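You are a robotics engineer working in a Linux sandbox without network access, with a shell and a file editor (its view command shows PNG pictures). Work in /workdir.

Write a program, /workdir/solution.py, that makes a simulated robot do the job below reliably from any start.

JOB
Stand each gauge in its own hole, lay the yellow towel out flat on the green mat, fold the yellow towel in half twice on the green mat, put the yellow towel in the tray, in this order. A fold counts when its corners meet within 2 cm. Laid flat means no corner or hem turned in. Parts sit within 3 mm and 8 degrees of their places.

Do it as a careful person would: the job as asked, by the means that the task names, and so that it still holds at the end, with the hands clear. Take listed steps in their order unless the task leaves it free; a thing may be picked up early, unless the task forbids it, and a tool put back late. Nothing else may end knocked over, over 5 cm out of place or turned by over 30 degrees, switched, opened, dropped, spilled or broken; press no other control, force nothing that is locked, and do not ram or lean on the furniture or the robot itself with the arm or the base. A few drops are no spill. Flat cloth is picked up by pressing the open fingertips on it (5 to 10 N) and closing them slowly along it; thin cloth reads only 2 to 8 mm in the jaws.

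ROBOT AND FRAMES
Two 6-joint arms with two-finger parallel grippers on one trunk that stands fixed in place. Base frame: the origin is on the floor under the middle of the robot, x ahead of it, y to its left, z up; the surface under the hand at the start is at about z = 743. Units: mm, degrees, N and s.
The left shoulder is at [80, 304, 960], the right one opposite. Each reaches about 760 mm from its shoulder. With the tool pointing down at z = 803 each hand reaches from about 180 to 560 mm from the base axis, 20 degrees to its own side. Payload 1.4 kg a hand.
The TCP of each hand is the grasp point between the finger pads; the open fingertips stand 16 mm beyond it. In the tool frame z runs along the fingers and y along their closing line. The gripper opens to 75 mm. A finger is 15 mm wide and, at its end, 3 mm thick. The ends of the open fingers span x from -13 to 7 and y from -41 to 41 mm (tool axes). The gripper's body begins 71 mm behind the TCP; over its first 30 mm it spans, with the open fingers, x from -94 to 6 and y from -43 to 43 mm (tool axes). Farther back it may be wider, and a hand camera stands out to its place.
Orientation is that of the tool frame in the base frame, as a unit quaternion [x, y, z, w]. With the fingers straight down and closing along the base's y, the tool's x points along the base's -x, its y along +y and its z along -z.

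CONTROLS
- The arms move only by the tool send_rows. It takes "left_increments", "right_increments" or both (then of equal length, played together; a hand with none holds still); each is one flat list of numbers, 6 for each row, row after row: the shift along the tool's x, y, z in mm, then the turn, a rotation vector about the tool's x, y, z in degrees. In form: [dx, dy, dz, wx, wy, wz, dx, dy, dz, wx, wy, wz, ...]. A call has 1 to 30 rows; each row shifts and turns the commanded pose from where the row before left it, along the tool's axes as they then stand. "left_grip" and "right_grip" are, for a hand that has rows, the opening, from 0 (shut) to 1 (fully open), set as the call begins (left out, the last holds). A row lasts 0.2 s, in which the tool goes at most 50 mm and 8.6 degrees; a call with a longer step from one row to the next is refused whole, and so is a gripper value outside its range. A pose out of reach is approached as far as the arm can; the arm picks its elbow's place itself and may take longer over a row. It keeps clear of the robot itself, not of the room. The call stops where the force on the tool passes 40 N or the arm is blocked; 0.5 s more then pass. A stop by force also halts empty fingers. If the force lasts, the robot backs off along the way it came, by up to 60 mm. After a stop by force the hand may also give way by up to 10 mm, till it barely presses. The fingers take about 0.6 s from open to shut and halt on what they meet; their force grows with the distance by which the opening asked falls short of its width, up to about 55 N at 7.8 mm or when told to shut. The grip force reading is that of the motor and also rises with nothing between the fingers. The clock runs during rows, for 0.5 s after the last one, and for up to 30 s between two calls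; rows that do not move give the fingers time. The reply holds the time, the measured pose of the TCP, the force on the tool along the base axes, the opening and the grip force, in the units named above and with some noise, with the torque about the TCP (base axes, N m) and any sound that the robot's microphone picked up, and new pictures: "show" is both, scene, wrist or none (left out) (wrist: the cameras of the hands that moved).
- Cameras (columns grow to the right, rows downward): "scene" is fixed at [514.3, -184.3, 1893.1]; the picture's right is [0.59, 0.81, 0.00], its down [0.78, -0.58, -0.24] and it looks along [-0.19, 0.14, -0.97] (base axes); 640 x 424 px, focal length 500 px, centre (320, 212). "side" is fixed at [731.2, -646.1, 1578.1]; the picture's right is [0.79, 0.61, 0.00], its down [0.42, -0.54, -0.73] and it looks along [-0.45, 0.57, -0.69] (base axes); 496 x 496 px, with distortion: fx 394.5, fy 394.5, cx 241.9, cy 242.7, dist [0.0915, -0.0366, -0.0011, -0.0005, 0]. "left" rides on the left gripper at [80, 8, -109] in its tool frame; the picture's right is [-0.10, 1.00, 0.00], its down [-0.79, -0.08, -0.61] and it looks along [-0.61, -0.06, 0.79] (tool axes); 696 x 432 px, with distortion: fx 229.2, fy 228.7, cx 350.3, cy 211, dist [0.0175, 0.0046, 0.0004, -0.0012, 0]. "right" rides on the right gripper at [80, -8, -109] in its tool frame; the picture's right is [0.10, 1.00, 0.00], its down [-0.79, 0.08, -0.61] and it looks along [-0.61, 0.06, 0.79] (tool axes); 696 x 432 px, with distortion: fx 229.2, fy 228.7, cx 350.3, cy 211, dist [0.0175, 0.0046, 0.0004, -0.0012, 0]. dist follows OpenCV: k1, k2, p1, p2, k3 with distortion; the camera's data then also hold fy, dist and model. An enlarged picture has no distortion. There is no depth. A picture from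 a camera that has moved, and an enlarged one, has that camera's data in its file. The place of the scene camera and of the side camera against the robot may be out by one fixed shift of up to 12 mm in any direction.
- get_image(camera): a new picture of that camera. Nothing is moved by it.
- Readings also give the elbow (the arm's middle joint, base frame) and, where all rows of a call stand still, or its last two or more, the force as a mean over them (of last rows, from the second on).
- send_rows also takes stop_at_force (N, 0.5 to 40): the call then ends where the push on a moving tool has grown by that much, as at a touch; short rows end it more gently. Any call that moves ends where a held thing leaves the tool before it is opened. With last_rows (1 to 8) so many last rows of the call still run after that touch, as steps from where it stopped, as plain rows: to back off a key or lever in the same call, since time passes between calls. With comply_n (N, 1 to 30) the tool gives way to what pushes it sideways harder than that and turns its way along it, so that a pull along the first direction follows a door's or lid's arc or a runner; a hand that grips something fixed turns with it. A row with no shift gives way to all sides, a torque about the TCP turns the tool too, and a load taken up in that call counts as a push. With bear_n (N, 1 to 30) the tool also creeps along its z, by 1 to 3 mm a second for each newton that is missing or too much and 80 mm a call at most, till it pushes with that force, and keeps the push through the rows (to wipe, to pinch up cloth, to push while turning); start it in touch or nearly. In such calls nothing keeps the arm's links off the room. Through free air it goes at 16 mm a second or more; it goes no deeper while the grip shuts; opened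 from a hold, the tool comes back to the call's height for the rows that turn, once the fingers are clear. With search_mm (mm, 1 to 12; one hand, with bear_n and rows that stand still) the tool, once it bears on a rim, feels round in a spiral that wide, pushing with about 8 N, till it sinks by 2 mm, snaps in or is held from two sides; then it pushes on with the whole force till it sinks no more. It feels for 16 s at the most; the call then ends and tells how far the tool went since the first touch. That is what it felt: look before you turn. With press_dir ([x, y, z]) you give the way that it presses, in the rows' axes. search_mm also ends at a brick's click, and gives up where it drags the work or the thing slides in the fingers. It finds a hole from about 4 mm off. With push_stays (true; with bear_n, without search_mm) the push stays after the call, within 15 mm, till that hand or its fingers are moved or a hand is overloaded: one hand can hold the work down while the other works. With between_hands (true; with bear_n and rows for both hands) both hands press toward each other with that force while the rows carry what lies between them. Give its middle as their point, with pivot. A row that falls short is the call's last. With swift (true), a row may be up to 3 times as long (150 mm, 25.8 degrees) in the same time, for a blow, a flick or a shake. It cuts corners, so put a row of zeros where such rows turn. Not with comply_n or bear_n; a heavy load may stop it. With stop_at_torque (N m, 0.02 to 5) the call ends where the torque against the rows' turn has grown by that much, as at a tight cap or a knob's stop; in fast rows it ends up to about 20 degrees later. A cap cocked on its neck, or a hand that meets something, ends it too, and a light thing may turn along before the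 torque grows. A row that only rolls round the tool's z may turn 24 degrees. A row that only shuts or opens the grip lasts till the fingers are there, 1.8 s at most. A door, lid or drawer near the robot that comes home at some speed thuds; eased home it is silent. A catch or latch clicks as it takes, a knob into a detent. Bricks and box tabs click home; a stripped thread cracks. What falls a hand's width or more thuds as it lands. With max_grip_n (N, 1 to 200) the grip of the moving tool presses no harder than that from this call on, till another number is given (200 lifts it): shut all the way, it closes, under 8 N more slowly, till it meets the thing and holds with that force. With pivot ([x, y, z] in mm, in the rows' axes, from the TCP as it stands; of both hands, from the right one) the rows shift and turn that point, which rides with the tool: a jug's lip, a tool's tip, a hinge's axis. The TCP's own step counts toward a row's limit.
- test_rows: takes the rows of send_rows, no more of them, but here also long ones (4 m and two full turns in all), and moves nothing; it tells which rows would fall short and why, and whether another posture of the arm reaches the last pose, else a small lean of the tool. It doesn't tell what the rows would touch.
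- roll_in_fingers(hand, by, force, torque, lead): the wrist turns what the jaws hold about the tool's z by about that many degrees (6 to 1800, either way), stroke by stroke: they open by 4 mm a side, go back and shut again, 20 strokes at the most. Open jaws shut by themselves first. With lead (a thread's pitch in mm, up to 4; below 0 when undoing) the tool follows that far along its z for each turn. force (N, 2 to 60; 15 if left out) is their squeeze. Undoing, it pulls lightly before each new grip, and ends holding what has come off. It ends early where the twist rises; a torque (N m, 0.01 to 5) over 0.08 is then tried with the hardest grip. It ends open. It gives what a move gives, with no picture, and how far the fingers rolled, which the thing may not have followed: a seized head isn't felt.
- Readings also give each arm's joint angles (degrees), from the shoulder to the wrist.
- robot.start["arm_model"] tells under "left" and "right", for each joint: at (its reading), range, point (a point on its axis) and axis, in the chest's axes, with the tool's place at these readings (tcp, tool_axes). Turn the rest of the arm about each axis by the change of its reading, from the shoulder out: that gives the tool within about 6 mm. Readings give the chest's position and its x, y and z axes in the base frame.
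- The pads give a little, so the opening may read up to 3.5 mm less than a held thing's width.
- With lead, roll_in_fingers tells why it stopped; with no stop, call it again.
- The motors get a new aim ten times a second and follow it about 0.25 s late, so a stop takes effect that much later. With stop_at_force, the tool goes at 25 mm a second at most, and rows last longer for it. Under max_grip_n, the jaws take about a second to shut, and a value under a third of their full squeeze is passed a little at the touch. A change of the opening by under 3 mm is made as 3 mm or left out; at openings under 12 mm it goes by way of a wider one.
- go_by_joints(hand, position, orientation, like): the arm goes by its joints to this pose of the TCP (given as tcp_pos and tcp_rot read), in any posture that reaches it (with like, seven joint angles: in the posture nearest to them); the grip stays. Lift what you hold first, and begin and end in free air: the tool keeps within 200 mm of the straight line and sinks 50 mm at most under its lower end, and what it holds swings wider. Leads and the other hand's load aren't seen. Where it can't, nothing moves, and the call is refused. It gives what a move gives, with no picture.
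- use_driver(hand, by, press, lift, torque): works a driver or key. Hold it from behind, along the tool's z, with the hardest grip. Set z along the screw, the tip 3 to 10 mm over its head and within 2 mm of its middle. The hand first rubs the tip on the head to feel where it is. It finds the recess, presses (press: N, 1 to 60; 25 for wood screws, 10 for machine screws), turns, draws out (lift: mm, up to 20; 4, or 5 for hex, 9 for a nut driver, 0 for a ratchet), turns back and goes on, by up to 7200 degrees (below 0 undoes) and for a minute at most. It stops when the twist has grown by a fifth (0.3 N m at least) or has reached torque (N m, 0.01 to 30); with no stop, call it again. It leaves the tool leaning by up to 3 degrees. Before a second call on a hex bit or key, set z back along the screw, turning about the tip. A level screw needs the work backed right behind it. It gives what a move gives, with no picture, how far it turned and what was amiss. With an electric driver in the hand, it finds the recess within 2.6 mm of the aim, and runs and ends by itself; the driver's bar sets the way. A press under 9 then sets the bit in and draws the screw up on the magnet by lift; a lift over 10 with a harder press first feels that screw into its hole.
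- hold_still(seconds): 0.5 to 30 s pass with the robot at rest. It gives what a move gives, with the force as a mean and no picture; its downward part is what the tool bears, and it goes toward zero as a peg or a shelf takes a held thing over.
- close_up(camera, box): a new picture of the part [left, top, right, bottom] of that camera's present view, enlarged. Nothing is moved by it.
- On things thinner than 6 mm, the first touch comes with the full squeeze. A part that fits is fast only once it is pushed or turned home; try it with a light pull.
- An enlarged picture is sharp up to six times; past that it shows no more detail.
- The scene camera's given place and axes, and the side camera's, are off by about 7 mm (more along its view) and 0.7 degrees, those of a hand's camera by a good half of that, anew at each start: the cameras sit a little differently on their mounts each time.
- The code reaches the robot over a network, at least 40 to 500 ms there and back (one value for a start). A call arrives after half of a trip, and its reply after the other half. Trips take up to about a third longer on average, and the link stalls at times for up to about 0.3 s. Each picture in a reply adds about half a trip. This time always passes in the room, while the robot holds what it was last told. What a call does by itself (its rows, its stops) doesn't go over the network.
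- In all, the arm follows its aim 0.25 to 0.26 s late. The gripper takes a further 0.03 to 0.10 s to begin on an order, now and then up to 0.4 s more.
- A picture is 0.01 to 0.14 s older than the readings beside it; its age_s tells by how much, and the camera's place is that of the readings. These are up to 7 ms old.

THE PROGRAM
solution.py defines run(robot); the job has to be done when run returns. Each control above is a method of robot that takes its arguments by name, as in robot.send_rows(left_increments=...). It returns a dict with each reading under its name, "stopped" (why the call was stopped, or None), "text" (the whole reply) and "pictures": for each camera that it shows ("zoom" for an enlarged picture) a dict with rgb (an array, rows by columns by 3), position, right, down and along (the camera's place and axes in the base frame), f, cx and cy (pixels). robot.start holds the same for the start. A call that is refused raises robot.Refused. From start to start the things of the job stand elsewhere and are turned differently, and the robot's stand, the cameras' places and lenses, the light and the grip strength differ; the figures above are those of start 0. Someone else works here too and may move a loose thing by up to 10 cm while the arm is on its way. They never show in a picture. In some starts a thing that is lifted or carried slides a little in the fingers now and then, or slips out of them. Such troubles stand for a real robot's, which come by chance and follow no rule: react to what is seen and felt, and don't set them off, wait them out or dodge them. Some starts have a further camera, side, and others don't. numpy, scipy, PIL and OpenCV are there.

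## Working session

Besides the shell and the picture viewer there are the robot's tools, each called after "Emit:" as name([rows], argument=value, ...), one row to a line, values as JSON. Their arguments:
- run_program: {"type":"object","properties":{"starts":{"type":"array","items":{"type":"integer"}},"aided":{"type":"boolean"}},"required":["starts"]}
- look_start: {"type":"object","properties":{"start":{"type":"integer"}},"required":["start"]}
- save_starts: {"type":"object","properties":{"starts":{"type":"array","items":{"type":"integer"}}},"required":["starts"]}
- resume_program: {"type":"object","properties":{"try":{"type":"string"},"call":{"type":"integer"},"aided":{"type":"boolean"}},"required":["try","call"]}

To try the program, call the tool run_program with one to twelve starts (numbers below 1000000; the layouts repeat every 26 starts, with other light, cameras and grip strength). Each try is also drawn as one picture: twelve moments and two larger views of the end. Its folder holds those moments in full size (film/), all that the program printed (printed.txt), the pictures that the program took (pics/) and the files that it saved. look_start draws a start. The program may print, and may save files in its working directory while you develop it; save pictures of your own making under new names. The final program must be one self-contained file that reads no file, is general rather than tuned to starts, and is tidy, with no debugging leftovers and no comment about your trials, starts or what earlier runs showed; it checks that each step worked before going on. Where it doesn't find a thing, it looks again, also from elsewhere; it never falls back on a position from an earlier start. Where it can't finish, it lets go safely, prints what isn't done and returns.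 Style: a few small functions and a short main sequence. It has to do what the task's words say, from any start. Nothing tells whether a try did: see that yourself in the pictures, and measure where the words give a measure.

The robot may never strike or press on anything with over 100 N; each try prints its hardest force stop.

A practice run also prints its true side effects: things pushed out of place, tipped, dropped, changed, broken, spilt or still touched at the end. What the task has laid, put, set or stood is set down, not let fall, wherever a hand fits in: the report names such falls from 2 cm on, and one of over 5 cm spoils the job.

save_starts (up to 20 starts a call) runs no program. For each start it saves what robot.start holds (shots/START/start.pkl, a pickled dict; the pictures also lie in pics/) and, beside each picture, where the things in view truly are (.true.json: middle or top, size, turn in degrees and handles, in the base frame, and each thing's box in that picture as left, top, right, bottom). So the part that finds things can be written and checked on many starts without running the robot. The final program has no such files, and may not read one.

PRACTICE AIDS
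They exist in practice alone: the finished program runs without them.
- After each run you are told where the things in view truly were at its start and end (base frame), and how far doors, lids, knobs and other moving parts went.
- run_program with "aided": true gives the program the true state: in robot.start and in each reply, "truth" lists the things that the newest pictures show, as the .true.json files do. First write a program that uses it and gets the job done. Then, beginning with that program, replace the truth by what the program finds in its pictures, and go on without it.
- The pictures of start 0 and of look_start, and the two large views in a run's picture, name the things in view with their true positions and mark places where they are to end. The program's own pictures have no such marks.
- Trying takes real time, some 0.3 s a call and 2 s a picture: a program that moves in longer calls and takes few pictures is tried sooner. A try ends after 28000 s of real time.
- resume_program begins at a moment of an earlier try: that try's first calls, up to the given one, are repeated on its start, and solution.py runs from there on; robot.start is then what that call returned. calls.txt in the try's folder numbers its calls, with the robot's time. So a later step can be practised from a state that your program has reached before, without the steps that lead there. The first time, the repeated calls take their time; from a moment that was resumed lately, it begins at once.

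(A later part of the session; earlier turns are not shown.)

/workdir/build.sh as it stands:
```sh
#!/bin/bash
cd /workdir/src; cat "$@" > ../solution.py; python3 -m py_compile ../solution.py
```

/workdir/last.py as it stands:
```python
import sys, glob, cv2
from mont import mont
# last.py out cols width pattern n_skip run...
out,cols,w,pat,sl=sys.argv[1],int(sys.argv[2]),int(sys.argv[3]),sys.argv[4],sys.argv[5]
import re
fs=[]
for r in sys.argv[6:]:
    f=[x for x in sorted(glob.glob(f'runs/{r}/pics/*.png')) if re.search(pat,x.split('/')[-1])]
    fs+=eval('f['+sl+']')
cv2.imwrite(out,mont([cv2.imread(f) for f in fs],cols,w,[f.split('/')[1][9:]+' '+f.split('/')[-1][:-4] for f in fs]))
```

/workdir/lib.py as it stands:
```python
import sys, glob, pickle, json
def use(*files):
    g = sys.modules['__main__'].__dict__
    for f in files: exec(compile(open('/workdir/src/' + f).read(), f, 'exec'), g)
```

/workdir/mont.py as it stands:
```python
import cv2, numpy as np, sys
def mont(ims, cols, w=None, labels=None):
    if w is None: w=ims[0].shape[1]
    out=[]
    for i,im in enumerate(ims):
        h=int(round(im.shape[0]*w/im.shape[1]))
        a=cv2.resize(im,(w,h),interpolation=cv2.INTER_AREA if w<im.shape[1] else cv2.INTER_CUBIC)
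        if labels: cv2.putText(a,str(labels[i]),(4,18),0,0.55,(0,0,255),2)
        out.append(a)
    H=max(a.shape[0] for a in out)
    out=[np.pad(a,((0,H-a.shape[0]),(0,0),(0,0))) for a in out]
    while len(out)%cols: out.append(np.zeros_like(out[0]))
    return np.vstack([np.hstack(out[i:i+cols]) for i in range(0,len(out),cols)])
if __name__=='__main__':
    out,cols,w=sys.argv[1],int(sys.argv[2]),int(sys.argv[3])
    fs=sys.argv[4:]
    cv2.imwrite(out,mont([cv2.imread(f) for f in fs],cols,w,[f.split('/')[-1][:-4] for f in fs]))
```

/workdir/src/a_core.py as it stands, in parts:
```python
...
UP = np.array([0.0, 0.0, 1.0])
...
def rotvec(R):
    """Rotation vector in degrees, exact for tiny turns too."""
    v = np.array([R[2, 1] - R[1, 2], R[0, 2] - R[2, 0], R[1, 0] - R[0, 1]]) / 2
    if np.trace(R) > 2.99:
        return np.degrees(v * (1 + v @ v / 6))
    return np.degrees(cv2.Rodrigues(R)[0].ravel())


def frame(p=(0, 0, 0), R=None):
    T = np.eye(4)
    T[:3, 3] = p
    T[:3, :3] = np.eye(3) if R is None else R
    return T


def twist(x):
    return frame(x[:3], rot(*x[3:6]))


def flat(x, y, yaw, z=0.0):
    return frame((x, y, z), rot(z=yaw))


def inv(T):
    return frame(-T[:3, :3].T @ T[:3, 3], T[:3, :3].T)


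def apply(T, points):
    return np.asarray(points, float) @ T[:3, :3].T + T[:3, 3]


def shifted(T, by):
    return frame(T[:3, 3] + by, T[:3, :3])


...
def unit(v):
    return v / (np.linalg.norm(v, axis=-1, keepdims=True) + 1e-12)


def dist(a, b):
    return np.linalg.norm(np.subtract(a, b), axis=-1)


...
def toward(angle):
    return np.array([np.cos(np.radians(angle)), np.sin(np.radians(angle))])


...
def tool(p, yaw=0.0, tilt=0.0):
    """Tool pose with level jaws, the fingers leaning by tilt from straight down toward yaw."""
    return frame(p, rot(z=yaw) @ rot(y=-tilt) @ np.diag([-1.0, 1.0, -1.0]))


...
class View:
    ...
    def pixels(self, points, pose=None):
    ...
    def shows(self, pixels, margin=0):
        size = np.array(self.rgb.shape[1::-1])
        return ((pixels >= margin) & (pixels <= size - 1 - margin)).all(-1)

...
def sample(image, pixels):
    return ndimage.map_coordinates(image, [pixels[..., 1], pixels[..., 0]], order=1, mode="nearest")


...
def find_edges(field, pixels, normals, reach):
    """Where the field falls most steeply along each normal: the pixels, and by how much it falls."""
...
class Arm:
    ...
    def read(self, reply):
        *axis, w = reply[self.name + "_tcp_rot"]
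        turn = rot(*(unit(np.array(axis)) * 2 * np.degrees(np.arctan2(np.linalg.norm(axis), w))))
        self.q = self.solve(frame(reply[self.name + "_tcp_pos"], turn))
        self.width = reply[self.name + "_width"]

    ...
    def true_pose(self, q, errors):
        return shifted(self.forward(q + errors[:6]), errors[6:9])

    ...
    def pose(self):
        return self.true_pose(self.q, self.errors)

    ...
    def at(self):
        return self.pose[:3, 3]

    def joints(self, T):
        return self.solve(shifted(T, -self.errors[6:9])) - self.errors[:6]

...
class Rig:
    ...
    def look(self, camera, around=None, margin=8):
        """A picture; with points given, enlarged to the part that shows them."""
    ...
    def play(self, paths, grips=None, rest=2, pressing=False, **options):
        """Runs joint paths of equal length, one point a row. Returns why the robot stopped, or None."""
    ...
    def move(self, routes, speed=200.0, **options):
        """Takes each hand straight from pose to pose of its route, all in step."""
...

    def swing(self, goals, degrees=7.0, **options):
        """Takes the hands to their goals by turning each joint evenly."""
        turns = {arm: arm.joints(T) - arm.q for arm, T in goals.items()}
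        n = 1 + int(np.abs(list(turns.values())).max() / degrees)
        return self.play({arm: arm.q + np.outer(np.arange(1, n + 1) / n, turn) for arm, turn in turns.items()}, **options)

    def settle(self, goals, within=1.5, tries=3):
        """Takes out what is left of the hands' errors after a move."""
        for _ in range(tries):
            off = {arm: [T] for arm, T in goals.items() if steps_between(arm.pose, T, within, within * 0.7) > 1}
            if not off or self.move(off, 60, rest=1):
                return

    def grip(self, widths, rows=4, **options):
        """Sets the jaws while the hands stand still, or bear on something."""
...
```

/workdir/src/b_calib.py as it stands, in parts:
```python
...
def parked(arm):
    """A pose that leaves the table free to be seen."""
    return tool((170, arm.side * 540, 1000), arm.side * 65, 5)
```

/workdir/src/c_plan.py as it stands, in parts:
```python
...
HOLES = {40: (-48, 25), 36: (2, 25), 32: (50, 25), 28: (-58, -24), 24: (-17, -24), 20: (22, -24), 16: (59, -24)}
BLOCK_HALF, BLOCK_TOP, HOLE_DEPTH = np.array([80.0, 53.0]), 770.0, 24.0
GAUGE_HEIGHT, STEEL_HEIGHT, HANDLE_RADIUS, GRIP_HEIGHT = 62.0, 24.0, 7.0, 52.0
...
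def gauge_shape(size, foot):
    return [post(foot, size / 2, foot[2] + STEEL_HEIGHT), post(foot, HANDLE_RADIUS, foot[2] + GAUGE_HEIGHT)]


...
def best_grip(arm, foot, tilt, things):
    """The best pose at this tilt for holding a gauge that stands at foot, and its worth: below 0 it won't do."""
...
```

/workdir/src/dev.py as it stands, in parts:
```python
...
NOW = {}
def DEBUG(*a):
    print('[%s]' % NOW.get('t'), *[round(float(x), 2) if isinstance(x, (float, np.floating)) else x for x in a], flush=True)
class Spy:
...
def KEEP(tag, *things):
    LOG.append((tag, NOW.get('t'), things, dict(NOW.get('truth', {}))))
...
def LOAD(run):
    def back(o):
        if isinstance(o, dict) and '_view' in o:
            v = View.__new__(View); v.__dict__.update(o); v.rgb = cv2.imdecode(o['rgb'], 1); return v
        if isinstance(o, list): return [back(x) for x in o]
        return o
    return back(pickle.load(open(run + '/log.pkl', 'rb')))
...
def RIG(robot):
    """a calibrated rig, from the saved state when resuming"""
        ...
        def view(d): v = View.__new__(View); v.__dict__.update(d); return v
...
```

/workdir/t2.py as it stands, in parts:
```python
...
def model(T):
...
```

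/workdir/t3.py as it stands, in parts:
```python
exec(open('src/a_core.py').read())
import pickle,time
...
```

```bash
cd /workdir && python3 - <<'E'
s=open('src/a_core.py').read()
old=s[s.index('    def swing('):s.index('    def settle(')]
new='''    def swing(self, goals, degrees=7.0, **options):
        """Takes the hands to their goals by turning each joint evenly, without dipping on the way."""
        turns = {arm: arm.joints(T) - arm.q for arm, T in goals.items()}
        shares = np.linspace(0, 1, 2 + int(np.abs(list(turns.values())).max() / degrees))[1:]
        paths = {arm: [] for arm in goals}
        for arm, goal in goals.items():
            for t in shares:
                T = arm.true_pose(arm.q + t * turns[arm], arm.errors)
                dip = (1 - t) * arm.at[2] + t * goal[2, 3] - T[2, 3]
                paths[arm].append(arm.joints(shifted(T, max(dip, 0) * UP)))
        return self.play(paths, **options)

'''
s=s.replace(old,new)
open('src/a_core.py','w').write(s)
E
cat > src/y1.py <<'E'


def truth_gauges():
    return {int(n_size(n)): np.r_[t['centre'][:2], t['foot_top_z'][0]] for n, t in NOW['truth'].items() if 'gauge' in n}
NAMES = dict(zip('sixteen twenty twenty-four twenty-eight thirty-two thirty-six forty'.split(), range(16, 41, 4)))
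def n_size(n): return NAMES[n.split()[0]]
def tg(size): return [t for n, t in NOW['truth'].items() if 'gauge' in n and n_size(n) == size][0]
def truth_block():
    b = NOW['truth']['oak block']
    return flat(*b['centre'][:2], b['yaw'])
TILTS = np.array((0, 10, 20, 30, 35, 40, 45, 50, 55, 60, 65))
def box(p, r, lo, hi): return np.array([[p[0] + i * r, p[1] + j * r, z] for i in (-1, 1) for j in (-1, 1) for z in (lo, hi)])


def main(robot):
    rig = RIG(robot); L, R = rig.arms
    my = rig.mat[1]
    KEEP('scene', rig.look('scene', box((460, my + 430), 270, 740, 800)))
    for P in (tool((300, my + 420, 1050), 0, 0), tool((450, my + 420, 1000), 0, 20)):
        rig.swing({L: P}, rest=4)
        v = rig.look('left'); KEEP('survey', v)
        for s, p in truth_gauges().items():
            if v.shows(v.pixels(p), 20): KEEP('gauge', s, rig.look('left', p[None] + 50 * UP))
    B = truth_block(); G = truth_gauges()
    KEEP('block', rig.look('left', box(B[:2, 3], 95, 770, 770)))
    H = {s: apply(B, np.r_[h, 746]) for s, h in HOLES.items()}
    for s in sorted(H, key=lambda s: -dist(H[s][:2], L.base[:2])):
        things = [(B, BLOCK_HALF, 0, 770)] + [x for k, p in G.items() if k != s for x in gauge_shape(k, p)]
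        pk = [best_grip(L, G[s], t, things) for t in TILTS]; pl = [best_grip(L, H[s], t, things) for t in TILTS]
        sc = np.array([min(a[0], b[0]) for a, b in zip(pk, pl)]); k = np.argmax(sc - TILTS / 10 * (sc > 3))
        P, Q = pk[k][1], pl[k][1]
        rig.swing({L: shifted(P, 70 * UP)}, grips={L: 40}, rest=3)
        KEEP('over', s, rig.look('left', box(G[s], 40, 740, 802)))
        if dist(truth_gauges()[s], G[s]) > 2: DEBUG('MOVED', s, truth_gauges()[s] - G[s]); P = shifted(P, truth_gauges()[s] - G[s]); rig.move({L: [shifted(P, 70 * UP)]})
        rig.move({L: [P]}, 100); rig.settle({L: P})
        KEEP('around', s, rig.look('left', box(L.at, 25, 740, 802)), L.pose)
        e0 = L.at - P[:3, 3]
        rig.grip({L: 0}, 1)
        KEEP('shut', s, rig.look('left', box(L.at, 25, 740, 802)), L.pose)
        w = L.width
        rig.move({L: [shifted(P, 80 * UP)]}, 150, rest=0)
        rig.swing({L: shifted(Q, 74 * UP)}, rest=3)
        KEEP('carried', s, rig.look('left'), L.pose)
        B = truth_block(); H = {s: apply(B, np.r_[h, 746]) for s, h in HOLES.items()}
        def foot(): t = tg(s); return np.r_[t['centre'][:2], t['centre'][2] - 31]
        off = L.at - foot()
        Q = frame(H[s] + off, Q[:3, :3])
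        rig.move({L: [shifted(Q, 30 * UP)]}, 80); rig.settle({L: shifted(Q, 30 * UP)})
        KEEP('hover', s, rig.look('left', np.vstack([box(H[s], 45, 770, 770), L.at])), L.pose)
        e1 = foot() - H[s]; t1 = tg(s)['tilt']; t0 = NOW['reply']['time']
        r = rig.grip({L: None}, 5, bear_n=8, search_mm=5, press_dir=[float(v) for v in -L.pose[2, :3]])
        KEEP('in', s, rig.look('left'), L.pose)
        DEBUG(s, TILTS[k], 'e0', e0, 'w', w, 'off', off, 'e1', e1, t1, '->', foot() - H[s], tg(s)['tilt'], round(r['time'] - t0), 'blk', inv(B)[:3, :3] @ (truth_block() - B)[:3, 3])
        print({k: v for k, v in r.items() if k not in robot.start and k != 'stopped'}, file=open('texts.txt', 'a'))
        rig.grip({L: 30}, 1)
        rig.move({L: [shifted(L.pose, 70 * UP)]}, 150)
        G[s] = H[s]
    rig.swing({L: parked(L)})
    KEEP('end', rig.look('scene', box(B[:2, 3], 95, 770, 810)))
E
./build.sh a_core.py b_calib.py c_plan.py dev.py y1.py
```

```text
(no output)
```

Emit:
run_program(starts=[0,4,10], aided=true)

```text
start 0: the program ran to its end; ended at 301 s after 174 calls; force stops 0; side effects: none; picture: runs/015_start0/film.png
truly, at the start (base frame, mm): oak block middle [548.0, 361.0, 755.0], turned 20.0 degrees; sixteen millimetre gauge middle [419.0, 350.0, 771.0], turned -100.0 degrees; twenty millimetre gauge middle [217.0, 445.0, 771.0], turned -179.0 degrees; twenty-four millimetre gauge middle [217.0, 301.0, 771.0], turned 148.0 degrees; twenty-eight millimetre gauge middle [251.0, 512.0, 771.0], turned 42.0 degrees; thirty-two millimetre gauge middle [412.0, 299.0, 771.0], turned -82.0 degrees; thirty-six millimetre gauge middle [451.0, 498.0, 771.0], turned 126.0 degrees; forty millimetre gauge middle [282.0, 368.0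, 771.0], turned -151.0 degrees; yellow towel middle [333.0, -134.0, 763.0], its own corners [[322.0, -191.0, 744.0], [372.0, -224.0, 790.0], [435.0, -115.0, 744.0], [260.0, -10.0, 744.0]], 29% lying open; green mat top [455.0, 0.0, 743.0], turned -90.0 degrees; tray top [370.0, -385.0, 744.0], turned -90.0 degrees
truly, at the end (base frame, mm): oak block middle [548.0, 361.0, 755.0], turned 20.0 degrees; sixteen millimetre gauge middle [626.0, 359.0, 801.0], turned -100.0 degrees; twenty millimetre gauge middle [609.0, 353.0, 801.0], turned -167.0 degrees; twenty-four millimetre gauge middle [552.0, 336.0, 801.0], turned 121.0 degrees; twenty-eight millimetre gauge middle [503.0, 319.0, 783.0], turned -13.0 degrees; thirty-two millimetre gauge middle [608.0, 408.0, 801.0], turned -70.0 degrees; thirty-six millimetre gauge middle [556.0, 387.0, 801.0], turned 111.0 degrees; forty millimetre gauge middle [506.0, 372.0, 791.0], turned 176.0 degrees; yellow towel middle [333.0, -134.0, 763.0], its own corners [[322.0, -191.0, 744.0], [372.0, -224.0, 790.0], [435.0, -115.0, 744.0], [260.0, -10.0, 744.0]], 29% lying open; green mat top [455.0, 0.0, 743.0], turned -90.0 degrees; tray top [370.0, -385.0, 744.0], turned -90.0 degrees; tray middle [370.0, -385.0, 755.0], turned -90.0 degrees
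[15 18s] calib [455.7  -0.3  -0. ] 0.74 5 5
[47 66s] 16 30 e0 [4.  0.3 1.7] w 13.6 off [ 6.3 -2.3 54.9] e1 [ 0.3 -1.6 29. ] 1 -> [10.3  0.4 24. ] 5 19 blk [0. 0. 0.]
[66 104s] 32 20 e0 [-1.1  1.6  0.3] w 13.9 off [-0.1  1.  53.9] e1 [-0.4  1.4 30. ] 0 -> [16.6  4.4 25. ] 8 20 blk [0. 0. 0.]
[87 145s] 20 20 e0 [1.2 1.4 0.8] w 13.9 off [ 2.8  1.3 53.2] e1 [ 2.1  3.  30. ] 0 -> [25.1  6.  25. ] 13 20 blk [0. 0. 0.]
[108 184s] 36 20 e0 [-0.6 -1.5 -1.4] w 14.2 off [-1.2 -1.9 49.2] e1 [ 5.7 -0.2 36. ] 1 -> [11.7  1.8 24. ] 4 20 blk [0. 0. 0.]
[129 227s] 24 0 e0 [-4.6  2.1  1.6] w 14.2 off [ 0.6  5.4 54.1] e1 [ 1.8  2.4 32. ] 1 -> [ 9.8  3.4 24. ] 3 20 blk [0. 0. 0.]
[148 257s] STOPPED stopped in row 5 (left hand): it sank and bears again, or is held from two sides; the commanded pose is now the measured one
[149 257s] 28 10 e0 [ 0.6  0.2 -0.5] w 13.9 off [-0.5  0.9 51.5] e1 [-0.7  2.4 27. ] 0 -> [0.3 1.4 6. ] 1 6 blk [0. 0. 0.]
[170 295s] 40 10 e0 [4.7 1.2 1.8] w 14.2 off [ 6.1 -1.5 54.5] e1 [-1.3 -1.1 29. ] 1 -> [-9.3 -2.1 24. ] 1 18 blk [0. 0. 0.]
real 519 cpu 4

start 4: the program ran to its end; ended at 247 s after 177 calls; force stops 3, the hardest at 40 N; side effects: none; picture: runs/015_start4/film.png
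truly, at the start (base frame, mm): oak block middle [679.0, 353.0, 755.0], turned 178.0 degrees; sixteen millimetre gauge middle [439.0, 467.0, 771.0], turned 74.0 degrees; twenty millimetre gauge middle [564.0, 293.0, 771.0], turned 139.0 degrees; twenty-four millimetre gauge middle [562.0, 474.0, 771.0], turned -24.0 degrees; twenty-eight millimetre gauge middle [441.0, 277.0, 771.0], turned -48.0 degrees; thirty-two millimetre gauge middle [380.0, 414.0, 771.0], turned -161.0 degrees; thirty-six millimetre gauge middle [448.0, 389.0, 771.0], turned 69.0 degrees; forty millimetre gauge middle [522.0, 356.0, 771.0], turned -177.0 degrees; yellow towel middle [391.0, -194.0, 760.0], its own corners [[364.0, -223.0, 744.0], [447.0, -329.0, 769.0], [454.0, -222.0, 744.0], [340.0, -50.0, 744.0]], 31% lying open; green mat top [555.0, -50.0, 743.0], turned -90.0 degrees; tray top [470.0, -435.0, 744.0], turned -90.0 degrees; tray middle [470.0, -435.0, 755.0], turned -90.0 degrees
truly, at the end (base frame, mm): oak block middle [682.0, 351.0, 755.0], turned 180.0 degrees; sixteen millimetre gauge middle [671.0, 359.0, 785.0], turned 41.0 degrees; twenty millimetre gauge middle [679.0, 379.0, 801.0], turned 148.0 degrees; twenty-four millimetre gauge middle [700.0, 375.0, 783.0], turned -36.0 degrees; twenty-eight millimetre gauge middle [741.0, 375.0, 783.0], turned -33.0 degrees; thirty-two millimetre gauge middle [386.0, 412.0, 771.0], turned -146.0 degrees; thirty-six millimetre gauge middle [688.0, 326.0, 793.0], turned 58.0 degrees; forty millimetre gauge middle [730.0, 326.0, 783.0], turned 173.0 degrees; yellow towel middle [391.0, -194.0, 760.0], its own corners [[364.0, -223.0, 744.0], [447.0, -329.0, 769.0], [454.0, -222.0, 744.0], [340.0, -50.0, 744.0]], 31%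 lying open; green mat top [555.0, -50.0, 743.0], turned -90.0 degrees; tray top [470.0, -435.0, 744.0], turned -90.0 degrees; tray middle [470.0, -435.0, 755.0], turned -90.0 degrees
[15 16s] calib [555.5 -50.8  -0.1] 0.75 5 5
[55 55s] 28 50 e0 [ 4.3 -0.4  2.7] w 13.7 off [11.7  4.5 58. ] e1 [-0.8  0.  46. ] 6 -> [12.2  1.   9. ] 16 7 blk [-6.   0.8  0. ]
[76 89s] 40 45 e0 [-1.1  1.4 -0.3] w 14.1 off [ 9.9 -0.5 61.1] e1 [-6.6 -0.2 41. ] 2 -> [ 2.4 -1.2  6. ] 1 13 blk [-1.  1.  0.]
[78 92s] STOPPED stopped in row 5 (left hand): the force on the tool passed its limit at 40 N (the readings are from after the stop); the commanded pose is now the measured one
[95 114s] STOPPED stopped in row 5 (left hand): it sank and bears again, or is held from two sides; the commanded pose is now the measured one
[96 114s] 24 40 e0 [-0.6  1.4  0.9] w 14.1 off [ 3.5  1.  50.8] e1 [-3. -3. 24.] 1 -> [1. 0. 6.] 0 5 blk [0. 0. 0.]
[113 143s] 36 35 e0 [-0.2  0.5  1.5] w 14.1 off [ 5.6 -0.3 58.9] e1 [ 2.  1. 31.] 1 -> [ 8.  0. 15.] 20 11 blk [0. 0. 0.]
[133 183s] 20 35 e0 [-0.3  0.2 -0.2] w 13.7 off [ 0.9  3.  52.9] e1 [ 6.  2. 41.] 1 -> [16.  3. 24.] 4 20 blk [0. 0. 0.]
[148 203s] STOPPED stopped in row 12 (left hand): the force on the tool passed its limit at 40 N (the readings are from after the stop); the commanded pose is now the measured one
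[149 204s] STOPPED stopped in row 4 (left hand): the force on the tool passed its limit at 40 N (the readings are from after the stop); the commanded pose is now the measured one
[152 212s] 32 30 e0 [-19.   -7.2  -7.1] w 0.0 off [232.7 -86.  106. ] e1 [-246.   86.   -6.] 0 -> [-246.   86.   -6.] 0 8 blk [0. 0. 0.]
[173 240s] 16 30 e0 [-0.5 -0.7 -1.5] w 13.7 off [-0.7  0.3 47.3] e1 [-3.  0. 24.] 1 -> [27.  3. 24.] 6 7 blk [0. 0. 0.]
real 431 cpu 4

start 10: the program ran to its end; ended at 307 s after 165 calls; force stops 0; side effects: none; picture: runs/015_start10/film.png
truly, at the start (base frame, mm): oak block middle [438.0, 243.0, 755.0], turned 0.0 degrees; sixteen millimetre gauge middle [292.0, 219.0, 771.0], turned 17.0 degrees; twenty millimetre gauge middle [451.0, 337.0, 771.0], turned 165.0 degrees; twenty-four millimetre gauge middle [319.0, 440.0, 771.0], turned 117.0 degrees; twenty-eight millimetre gauge middle [366.0, 371.0, 771.0], turned 139.0 degrees; thirty-two millimetre gauge middle [234.0, 225.0, 771.0], turned 109.0 degrees; thirty-six millimetre gauge middle [218.0, 334.0, 771.0], turned -46.0 degrees; forty millimetre gauge middle [450.0, 450.0, 771.0], turned 9.0 degrees; yellow towel middle [332.0, -209.0, 762.0], its own corners [[334.0, -256.0, 744.0], [428.0, -248.0, 744.0], [442.0, -181.0, 744.0], [247.0, -82.0, 744.0]], 31% lying open; green mat top [455.0, -100.0, 743.0], turned -90.0 degrees; tray top [370.0, -485.0, 744.0], turned -90.0 degrees
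truly, at the end (base frame, mm): oak block middle [438.0, 243.0, 755.0], turned 0.0 degrees; sixteen millimetre gauge middle [525.0, 201.0, 769.0], turned 97.0 degrees; twenty millimetre gauge middle [473.0, 215.0, 793.0], turned 140.0 degrees; twenty-four millimetre gauge middle [432.0, 215.0, 793.0], turned 75.0 degrees; twenty-eight millimetre gauge middle [370.0, 222.0, 801.0], turned 112.0 degrees; thirty-two millimetre gauge middle [488.0, 268.0, 783.0], turned 167.0 degrees; thirty-six millimetre gauge middle [440.0, 267.0, 783.0], turned 14.0 degrees; forty millimetre gauge middle [390.0, 268.0, 783.0], turned -17.0 degrees; yellow towel middle [332.0, -209.0, 762.0], its own corners [[334.0, -256.0, 744.0], [428.0, -248.0, 744.0], [442.0, -181.0, 744.0], [247.0, -82.0, 744.0]], 31% lying open; green mat top [455.0, -100.0, 743.0], turned -90.0 degrees; tray top [370.0, -485.0, 744.0], turned -90.0 degrees; tray middle [370.0, -485.0, 755.0], turned -90.0 degrees
[15 18s] calib [ 456.9 -100.9   -0.3] 0.63 3 5
[48 70s] 16 10 e0 [ 1.  -0.4  0.9] w 13.7 off [ 1.6  1.2 53. ] e1 [-1.  1. 30.] 0 -> [-9.  3. 24.] 1 18 blk [0. 0. 0.]
[66 109s] 32 10 e0 [1.6 1.  0. ] w 14.2 off [-1.1  0.6 52.5] e1 [ 2.  1. 31.] 0 -> [0. 0. 6.] 0 20 blk [0. 0. 0.]
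[87 148s] 20 10 e0 [-1.6 -0.4  1.6] w 13.9 off [-0.9 -0.  54.2] e1 [ 1. -1. 33.] 0 -> [-7.  1. 24.] 1 18 blk [0. 0. 0.]
[105 186s] 36 0 e0 [ 1.   1.1 -0.1] w 14.2 off [-2.4 -1.7 52.3] e1 [-1. -2. 32.] 0 -> [-2. -2. 24.] 1 18 blk [0. 0. 0.]
[124 224s] 24 0 e0 [ 0.6 -0.2  0.2] w 13.9 off [ 2.3  0.1 53. ] e1 [ 0.  0. 30.] 0 -> [-3.  1. 24.] 1 19 blk [0. 0. 0.]
[142 262s] 40 10 e0 [ 0.1  0.7 -0.4] w 14.2 off [ 2.1 -0.7 51.8] e1 [ 0.  1. 30.] 0 -> [0. 0. 6.] 1 20 blk [0. 0. 0.]
[161 300s] 28 0 e0 [-1.  -0.9 -0.3] w 13.9 off [-1.   0.1 52.4] e1 [ 2.  1. 31.] 0 -> [-10.   3.  24.] 0 18 blk [0. 0. 0.]
real 544 cpu 4
```

```bash
cd /workdir && head -c 1800 runs/015_start0/texts.txt; echo; grep -o "felt[^;]*;[^;]*;\|search[^\\]*" runs/015_start4/texts.txt | cut -c1-300 | head -8; cat > t16.py <<'E'
from lib import *
use('a_core.py','c_plan.py','dev.py')
NAMES = dict(zip(range(16, 41, 4),'sixteen twenty twenty-four twenty-eight thirty-two thirty-six forty'.split()))
for run in sys.argv[1:]:
    for tag,t,th,T in LOAD('runs/'+run):
        if tag in('shut','carried','hover'):
            g=T[NAMES[th[0]]+' millimetre gauge']; p=np.array(g['centre'])
            print(*([run,th[0]] if tag=='shut' else []),tag[:3],p-th[2][:3,3],g['tilt'],end='\n' if tag=='hover' else ' | ')
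E
python3 t16.py 015_start0 015_start4 015_start10;  python3 last.py v/a.png 3 520 '1(44|46|5[0-3])_' : 015_start4
```

```text
{'left_mean force': [2.32, -0.07, 8.99], 'right_mean force': [0.22, 0.86, -2.6], "left joints allow a turn about the tool's z of": [120.0, -120.0], 'the left tool went since the first touch': [0.6, 1.2, 0.3]}
{'left_mean force': [3.01, 0.26, 7.8], 'right_mean force': [0.4, 0.08, -1.3], "left joints allow a turn about the tool's z of": [120.0, -120.0], 'the left tool went since the first touch': [-1.2, -0.8, -0.4]}
{'left_mean force': [1.14, -0.05, 8.34], 'right_mean force': [0.44, -0.18, -0.73], "left joints allow a turn about the tool's z of": [120.0, -120.0], 'the left tool went since the first touch': [1.0, 1.1, 0.0]}
{'left_mean force': [-1.01, -0.3, 8.13], 'right_mean force': [0.32, -0.23, -0.48], "left joints allow a turn about the tool's z of": [120.0, -120.0], 'the left tool went since the first touch': [1.3, 1.2, -0.4]}
{'left_mean force': [-0.79, -0.95, 8.35], 'right_mean force': [0.34, -0.18, -0.3], "left joints allow a turn about the tool's z of": [20.0, -80.0], 'the left tool went since the first touch': [1.5, 1.2, 0.0]}
{'left_mean force': [4.81, 0.06, 3.94], 'right_mean force': [0.24, -0.21, -0.19], "left joints allow a turn about the tool's z of": [120.0, -120.0], 'the left tool went since the first touch': [0.0, -1.3, -17.6], 'stopped in row 5 (left hand)': 'it sank and bears again, or is held from two sides; the commanded pose is now the measured one'}
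{'left_mean force': [1.51, 0.76, 8.33], 'right_mean force': [0.03, -0.04, -0.01], "left joints allow a turn about the tool's z of": [120.0, -120.0], 'the left tool went since the first touch': [-1.5, -0.2, -0.1]}

015_start0 16 shu [ -4.    0.2 -22.9] 1 | car [ -6.3   2.3 -23.9] 3 | hov [ -5.4   0.2 -24.4] 1
015_start0 32 shu [  0.8  -1.6 -21.5] 1 | car [  0.1  -1.  -22.9] 2 | hov [  0.4  -0.9 -23. ] 0
015_start0 20 shu [ -0.2  -1.9 -21.9] 0 | car [ -2.8  -1.3 -22.2] 3 | hov [ -3.5   0.6 -23.9] 0
015_start0 36 shu [  2.    1.8 -18.2] 0 | car [  1.2   1.9 -18.2] 2 | hov [  2.5   1.1 -18.7] 1
015_start0 24 shu [  2.8  -2.8 -22.6] 1 | car [ -0.6  -5.4 -23.1] 2 | hov [  0.   -4.6 -23.9] 1
015_start0 28 shu [  0.6  -1.4 -20.6] 0 | car [  0.5  -0.9 -20.5] 1 | hov [  0.2   1.3 -21.4] 0
015_start0 40 shu [ -4.5  -3.  -22.9] 0 | car [ -6.1   1.5 -23.5] 3 | hov [ -5.9   1.1 -23.8] 1
015_start4 28 shu [ -4.4  -1.4 -23.8] 2 | car [-11.7  -4.5 -27. ] 4 | hov [-15.7  -5.2 -27. ] 6
015_start4 40 shu [  1.7  -3.9 -20.7] 0 | car [ -9.9   0.5 -30.1] 4 | hov [-12.    1.2 -26.6] 2
015_start4 24 shu [  1.4  -2.6 -22. ] 0 | car [ -3.5  -1.  -19.8] 2 | hov [ -3.9  -4.3 -18.8] 1
015_start4 36 shu [  1.6  -2.3 -22.4] 1 | car [ -5.6   0.3 -27.9] 3 | hov [ -4.6   1.2 -27.7] 1
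015_start4 20 shu [  1.   -1.7 -19.2] 1 | car [ -0.9  -3.  -21.9] 2 | hov [ -0.   -2.1 -21.7] 1
015_start4 32 shu [ 25.9   4.4 -14.8] 0 | car [-232.7   86.   -75. ] 0 | hov [-259.1  112.4  -25.7] 0
015_start4 16 shu [  1.6  -2.7 -18.6] 1 | car [  0.7  -0.3 -16.3] 2 | hov [  0.5   0.2 -20. ] 1
015_start10 16 shu [ -0.9   1.2 -21.7] 0 | car [ -1.6  -1.2 -22. ] 2 | hov [ -0.5  -0.7 -21.7] 0
015_start10 32 shu [  0.4   0.4 -21.3] 0 | car [  1.1  -0.6 -21.5] 2 | hov [  2.6  -0.2 -21.3] 0
015_start10 20 shu [  1.4   0.2 -22.9] 1 | car [  0.9   0.  -23.2] 1 | hov [  1.5  -0.3 -22.1] 0
015_start10 36 shu [ -0.7  -0.9 -20.8] 0 | car [  2.4   1.7 -21.3] 2 | hov [  0.9  -1.1 -20.5] 0
015_start10 24 shu [  0.3   0.2 -21.2] 0 | car [ -2.3  -0.1 -22. ] 1 | hov [ -1.3  -0.7 -22.3] 0
015_start10 40 shu [  0.4  -1.2 -20.7] 0 | car [ -2.1   0.7 -20.8] 3 | hov [ -1.4   1.3 -20.4] 0
015_start10 28 shu [  0.9   1.1 -20.8] 0 | car [  1.   -0.1 -21.4] 0 | hov [  2.3   1.8 -21.3] 0
```

View /workdir/v/a.png

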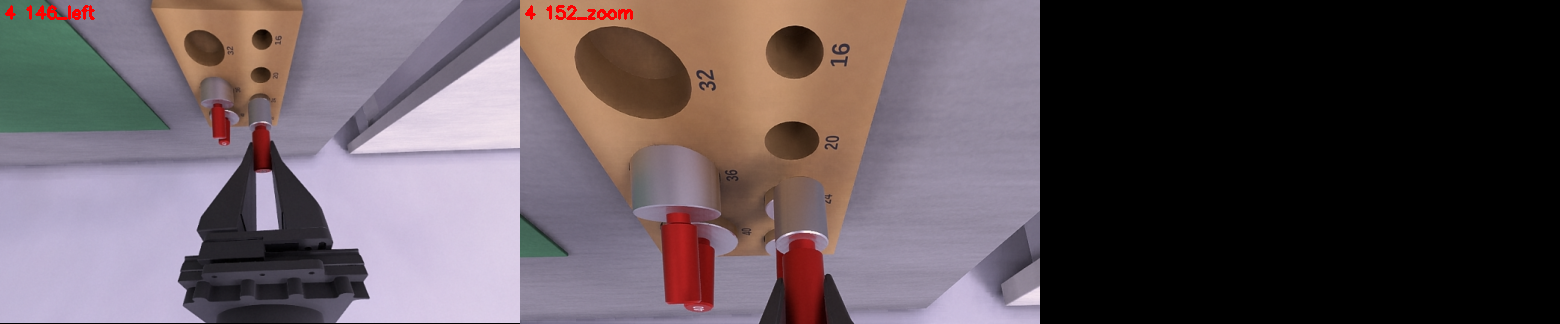

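```bash
cd /workdir && cat > show.py <<'E'
from lib import *
use('a_core.py','dev.py')
from mont import mont
out,cols,w,tags,sl=sys.argv[1],int(sys.argv[2]),int(sys.argv[3]),sys.argv[4].split(','),sys.argv[5]
ims=[];lab=[]
for run in sys.argv[6:]:
    L=[(tag,t,th) for tag,t,th,T in LOAD('runs/'+run) if tag in tags]
    for tag,t,th in eval('L['+sl+']'):
        ims.append([v for v in th if isinstance(v,View)][0].rgb[:,:,::-1]);lab.append('%s %s %s %s'%(run[9:],tag,t,th[0] if isinstance(th[0],(int,str)) else ''))
cv2.imwrite(out,mont(ims,cols,w,lab))
E
python3 show.py v/a.png 3 520 hover,around 0:6 015_start4 015_start10
```

```text
(no output)
```

View /workdir/v/a.png

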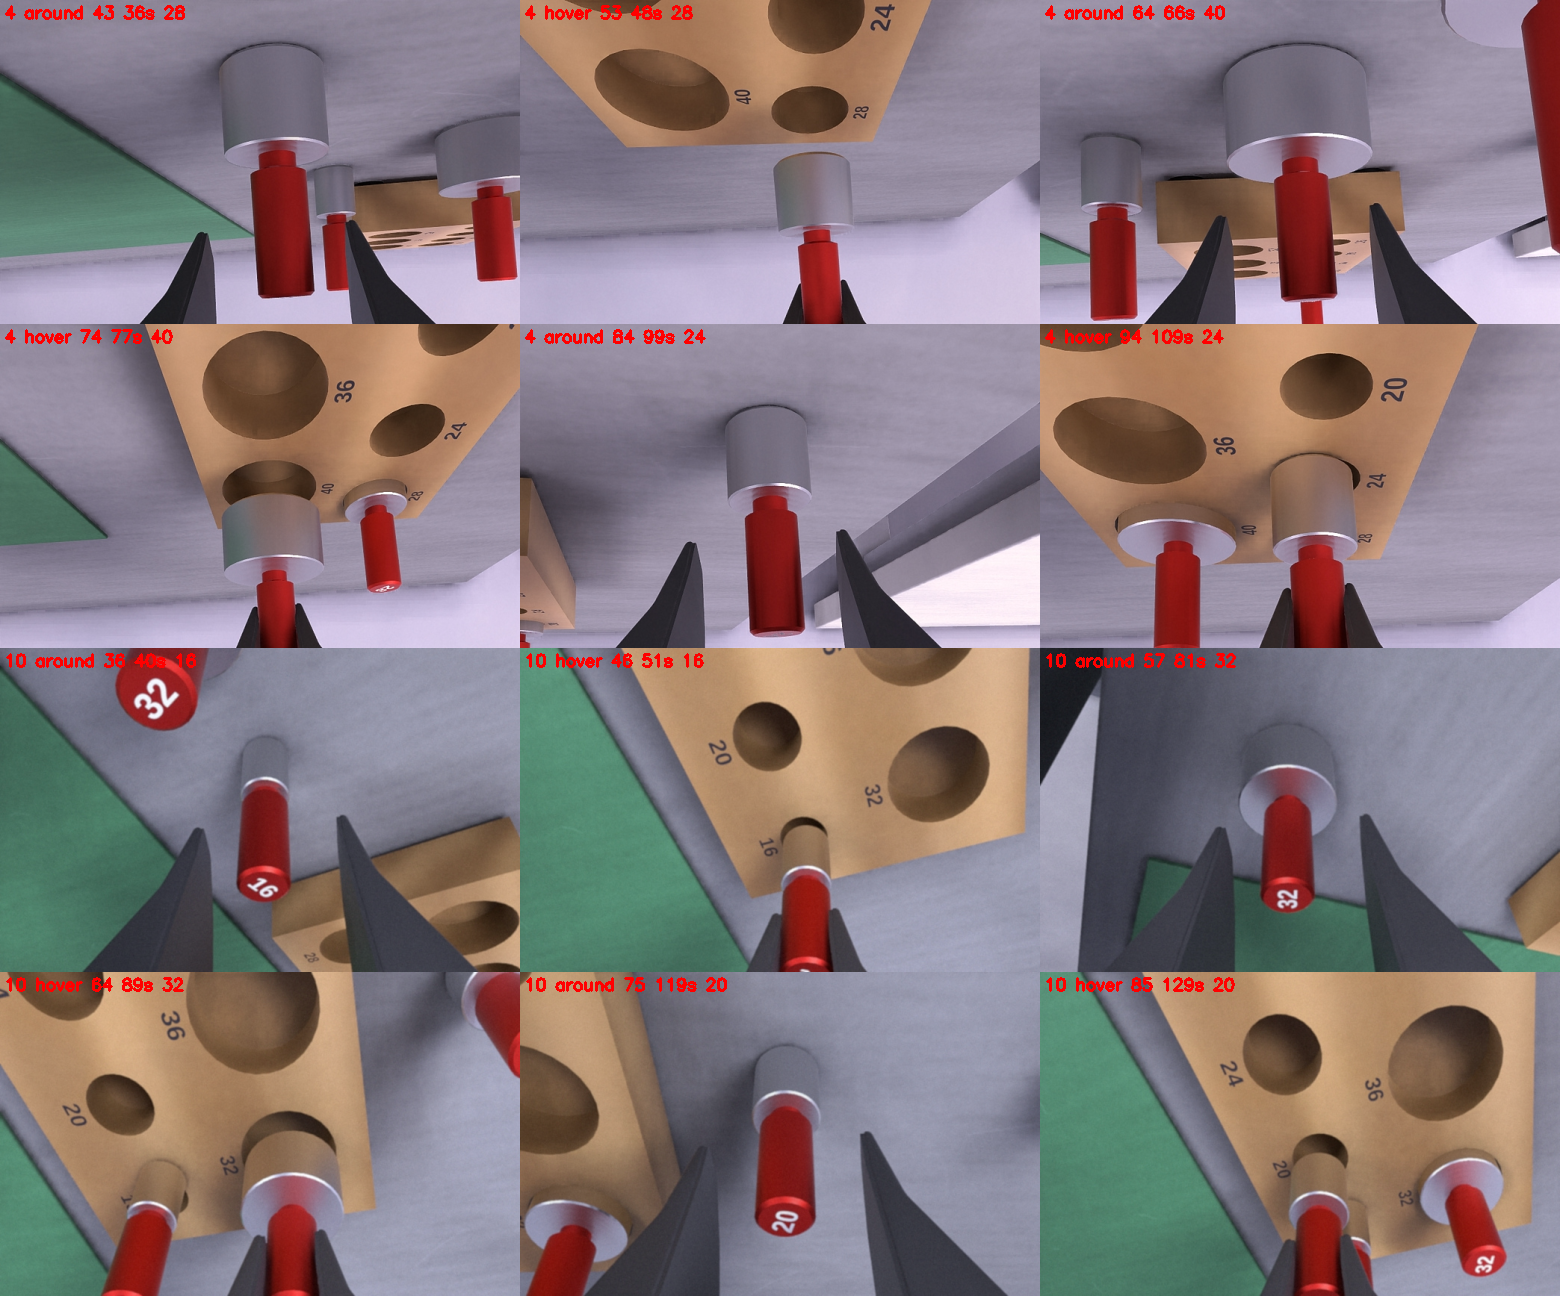

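```bash
cd /workdir && cat > src/d_see.py <<'E'


# ---------------------------------------------------------------- seeing the block and the gauges

def circle(radius, z, centre=(0, 0)):
    return np.c_[centre + radius * toward(np.arange(0, 360, 12)).T, np.full(30, z)]


def rectangle(half, z):
    return np.c_[np.multiply(half, [(-1, -1), (-1, 1), (1, 1), (1, -1)]), np.full(4, z)]


BLOCK_EDGES = [rectangle(BLOCK_HALF, 0)] + [circle(size / 2 + 0.5, 0, at) for size, at in HOLES.items()]
HANDLE = np.vstack([circle(HANDLE_RADIUS, 29), circle(HANDLE_RADIUS, 61), circle(HANDLE_RADIUS - 0.9, GAUGE_HEIGHT)])


def edge_samples(view, T, loops, step):
    """Points along the model's edges, their pixels, and the normals in the picture that point off the model."""
    edges = [(a, b, 1 + int(dist(a, b) / step)) for loop in loops for a, b in zip(loop, np.roll(loop, -1, axis=0))]
    points = np.array([a + (b - a) * (k + 0.5) / n for a, b, n in edges for k in range(n)])
    along = np.array([unit(b - a) for a, b, n in edges for _ in range(n)])
    pixels = view.pixels(apply(T, points))
    return points, pixels, unit(view.pixels(apply(T, points + 0.1 * along)) - pixels)[:, ::-1] * [1, -1]


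def fit_edges(view, field, T, loops_of, freedom, reaches, step):
    """Moves a model till its edges lie where the field falls. Gives its pose and how many mm of edge agree."""
    x, scale = np.zeros(6), view.f / dist(view.eye, T[:3, 3])
    for reach in reaches:
        points, pixels, normals = edge_samples(view, T @ twist(x), loops_of(T @ twist(x)), step)
        found, fall = find_edges(field, pixels, normals, max(reach * scale, 1.5))
        good = view.shows(found, 3) & (fall > 0.07)

        def errors(x):
            off = ((view.pixels(apply(T @ twist(x), points[good])) - found[good]) * normals[good]).sum(1)
            return np.r_[off / max(0.15 * reach * scale, 0.3), x / freedom]

        x = least_squares(errors, x, loss="cauchy", max_nfev=12).x
    return T @ twist(x), step * np.sum(np.abs(errors(x)[:-6]) < 2)


def fit_block(view, T):
    r, g, b = cv2.GaussianBlur(view.rgb.astype(np.float32), (0, 0), 0.8).transpose(2, 0, 1)
    field = np.clip(np.minimum(r - b, 3 * (g - b)), 0, None)
    field /= np.percentile(sample(field, edge_samples(view, T, [rectangle(BLOCK_HALF - 8, 0)], 3)[1]), 85) + 1
    return fit_edges(view, field, T, lambda _: BLOCK_EDGES, np.array([5, 5, 2, 0.3, 0.3, 3]), (5, 3, 1.5, 1), 3.0)


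def handle_outline(view, T):
    return [HANDLE[cv2.convexHull(view.pixels(apply(T, HANDLE)).astype(np.float32), returnPoints=False).ravel()]]


def fit_gauge(view, T, freedom):
    r, g, _ = cv2.GaussianBlur(view.rgb.astype(np.float32), (0, 0), 0.8).transpose(2, 0, 1)
    field = np.clip(r - 1.5 * g, 0, None)
    field = np.minimum(field / (np.percentile(field[field >= 0.2 * field.max()], 50) + 1), 1)
    return fit_edges(view, field, T, lambda T: handle_outline(view, T), np.array(freedom), (5, 3, 1.5, 0.7), 1.5)
E
cat > t17.py <<'E'
from lib import *
use('a_core.py','c_plan.py','d_see.py','dev.py')
from mont import mont
NAMES = dict(zip(range(16, 41, 4),'sixteen twenty twenty-four twenty-eight thirty-two thirty-six forty'.split()))
ims=[]
def draw(im,v,P,c):
    for p in v.pixels(P): cv2.circle(im,tuple(int(round(x*16)) for x in p),16,c,-1,cv2.LINE_AA,4)
for run in sys.argv[1:]:
    for tag,t,th,T in LOAD('runs/'+run):
        if tag in('around','hover'):
            s,v,P=th
            g=T[NAMES[s]+' millimetre gauge']; p=np.array(g['centre'])
            if dist(p,P[:3,3])>45: continue
            G,n=fit_gauge(v,frame(p-31*UP),(5,5,5,3,3,0.01))
            im=v.rgb[:,:,::-1].copy()
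            draw(im,v,apply(G,edge_samples(v,G,handle_outline(v,G),3)[0]),(0,255,0));draw(im,v,apply(G,np.vstack([circle(s/2,0),circle(s/2,24)])),(255,0,0))
            mid=apply(G,31*UP); txt=[run[9:],tag,s,n,mid-p,round(np.degrees(np.arccos(G[2,2])),1),g['tilt']]
            if tag=='hover':
                b=T['oak block'];B0=flat(*b['centre'][:2],b['yaw'],770);B,m=fit_block(v,B0)
                h=np.r_[HOLES[s],0];e=apply(B,h)-apply(B0,h);d=mid-p-e;ray=unit(mid-v.eye)
                txt+=['blk',m,e,rotvec(B0[:3,:3].T@B[:3,:3]),'rel',d-ray*(d@ray),round(d@ray,1)]
                draw(im,v,apply(B,np.vstack(BLOCK_EDGES)),(255,255,0))
                print(*txt)
            ims.append(im)
cv2.imwrite('v/a.png',mont([ims[i] for i in (0,1,3,15,17,18,27,29,31)],3,520))
E
python3 t17.py 015_start0 015_start4 015_start10
```

```text
0 hover 16 70.5 [-0.2 -0.6 -2.3] 1.3 1 blk 552.0 [ 1.7 -0.4  1.1] [ 0.3 -0.4  0.1] rel [-2.1 -0.3 -3.3] 0.2
0 hover 32 58.5 [ 1.3  1.1 -0.6] 3.5 0 blk 582.0 [1.7 1.1 1.9] [ 0.2 -0.1  0.1] rel [-1.3 -0.1 -1.7] 1.3
0 hover 20 58.5 [ 0.  -0.8  0.9] 0.2 0 blk 699.0 [2.1 0.  1.5] [ 0.5 -0.3 -0. ] rel [-1.  -0.8 -1.3] -1.2
0 hover 36 63.0 [ 3.2 -0.2 -3.3] 13.1 1 blk 801.0 [1.3 0.5 0.7] [ 0.5 -0.   0.1] rel [-1.1 -1.1 -1.7] 3.8
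0 hover 24 49.5 [ -1.7  -7.2 -14.9] 2.2 1 blk 672.0 [0.5 2.2 2.2] [ 0.4 -0.3  0.1] rel [-0.3  1.2 -0.8] 19.6
0 hover 28 64.5 [ 3.8 -1.4 -3.3] 7.7 0 blk 516.0 [ 1.8 -0.7  1.1] [ 0.4 -0.4 -0. ] rel [-1.1 -0.6 -1. ] 4.6
0 hover 40 78.0 [-0.9 -2.1  2.6] 1.9 1 blk 486.0 [ 1.3 -1.9  0.2] [ 0.2  0.  -0.2] rel [-0.1 -0.  -0.1] -3.2
4 hover 28 66.0 [ 4.5  4.2 -0.4] 6.3 6 blk 672.0 [8.  5.5 3.5] [-0.7  0.5  0.4] rel [-1.  -1.1 -4.5] -2.5
4 hover 40 49.5 [ 9.2 -1.1 -0.6] 2.0 2 blk 165.0 [-12.4  -1.    6.2] [-2.3  0.9 -0.8] rel [0.3 0.2 0.7] 22.6
4 hover 24 42.0 [ 1.2  4.2 -0.5] 1.0 1 blk 603.0 [5.3 4.1 1.7] [-0.6  0.4 -0.1] rel [-1.3  0.3 -3.3] -3.0
4 hover 36 61.5 [ 6.6 -1.3 -1. ] 12.3 1 blk 726.0 [ 5.  -0.9  2.2] [-0.3  0.4 -0.4] rel [-1.  -0.4 -1.9] 2.9
4 hover 20 48.0 [ 2.5  2.5 -1.8] 5.4 1 blk 753.0 [1.7 2.4 2. ] [-0.7  0.3 -0.3] rel [-1.3 -0.  -2.8] 2.4
4 hover 16 52.5 [ 0.9 -0.3  0.2] 0.4 1 blk 435.0 [2.7 0.1 4.4] [-0.5  0.5 -0.4] rel [-2.3 -0.5 -3.9] 0.6
10 hover 16 61.5 [ 2.9 -0.1 -6.5] 2.9 0 blk 597.0 [-0.5  0.7 -0.8] [ 0.3  0.6 -0. ] rel [-0.6  0.4 -0.6] 6.7
10 hover 32 52.5 [ 3.6 -0.9 -7.7] 3.2 0 blk 561.0 [-0.5  0.6 -1. ] [0.1 0.5 0.1] rel [-0.9 -0.4 -0.7] 7.9
10 hover 20 55.5 [ 4.1 -1.5 -9.4] 0.8 0 blk 567.0 [-0.4 -0.1 -1.2] [ 0.2  0.6 -0.1] rel [-1.3  0.5 -1.2] 9.3
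10 hover 36 57.0 [  4.4  -0.2 -11.4] 9.5 0 blk 627.0 [-0.7  0.9 -0.8] [0.3 0.4 0. ] rel [-1.   0.3 -0.6] 11.8
10 hover 24 63.0 [-1.3  1.5 -0.7] 3.6 0 blk 438.0 [-1.3  1.   1.4] [ 0.4 -2.4 -0.3] rel [-0.8  0.7 -0.6] 1.7
10 hover 40 54.0 [ 1.  -1.3 -3.3] 3.8 0 blk 546.0 [ 0.1 -1.  -1. ] [ 0.1  0.5 -0.1] rel [-0.6  0.1 -0.5] 2.4
10 hover 28 57.0 [-1.6 -1.9 -3.1] 4.3 0 blk 315.0 [-2.4 -1.2  0.7] [-0.6 -2.5 -1.1] rel [-1.1  0.1 -0.6] 3.8
```

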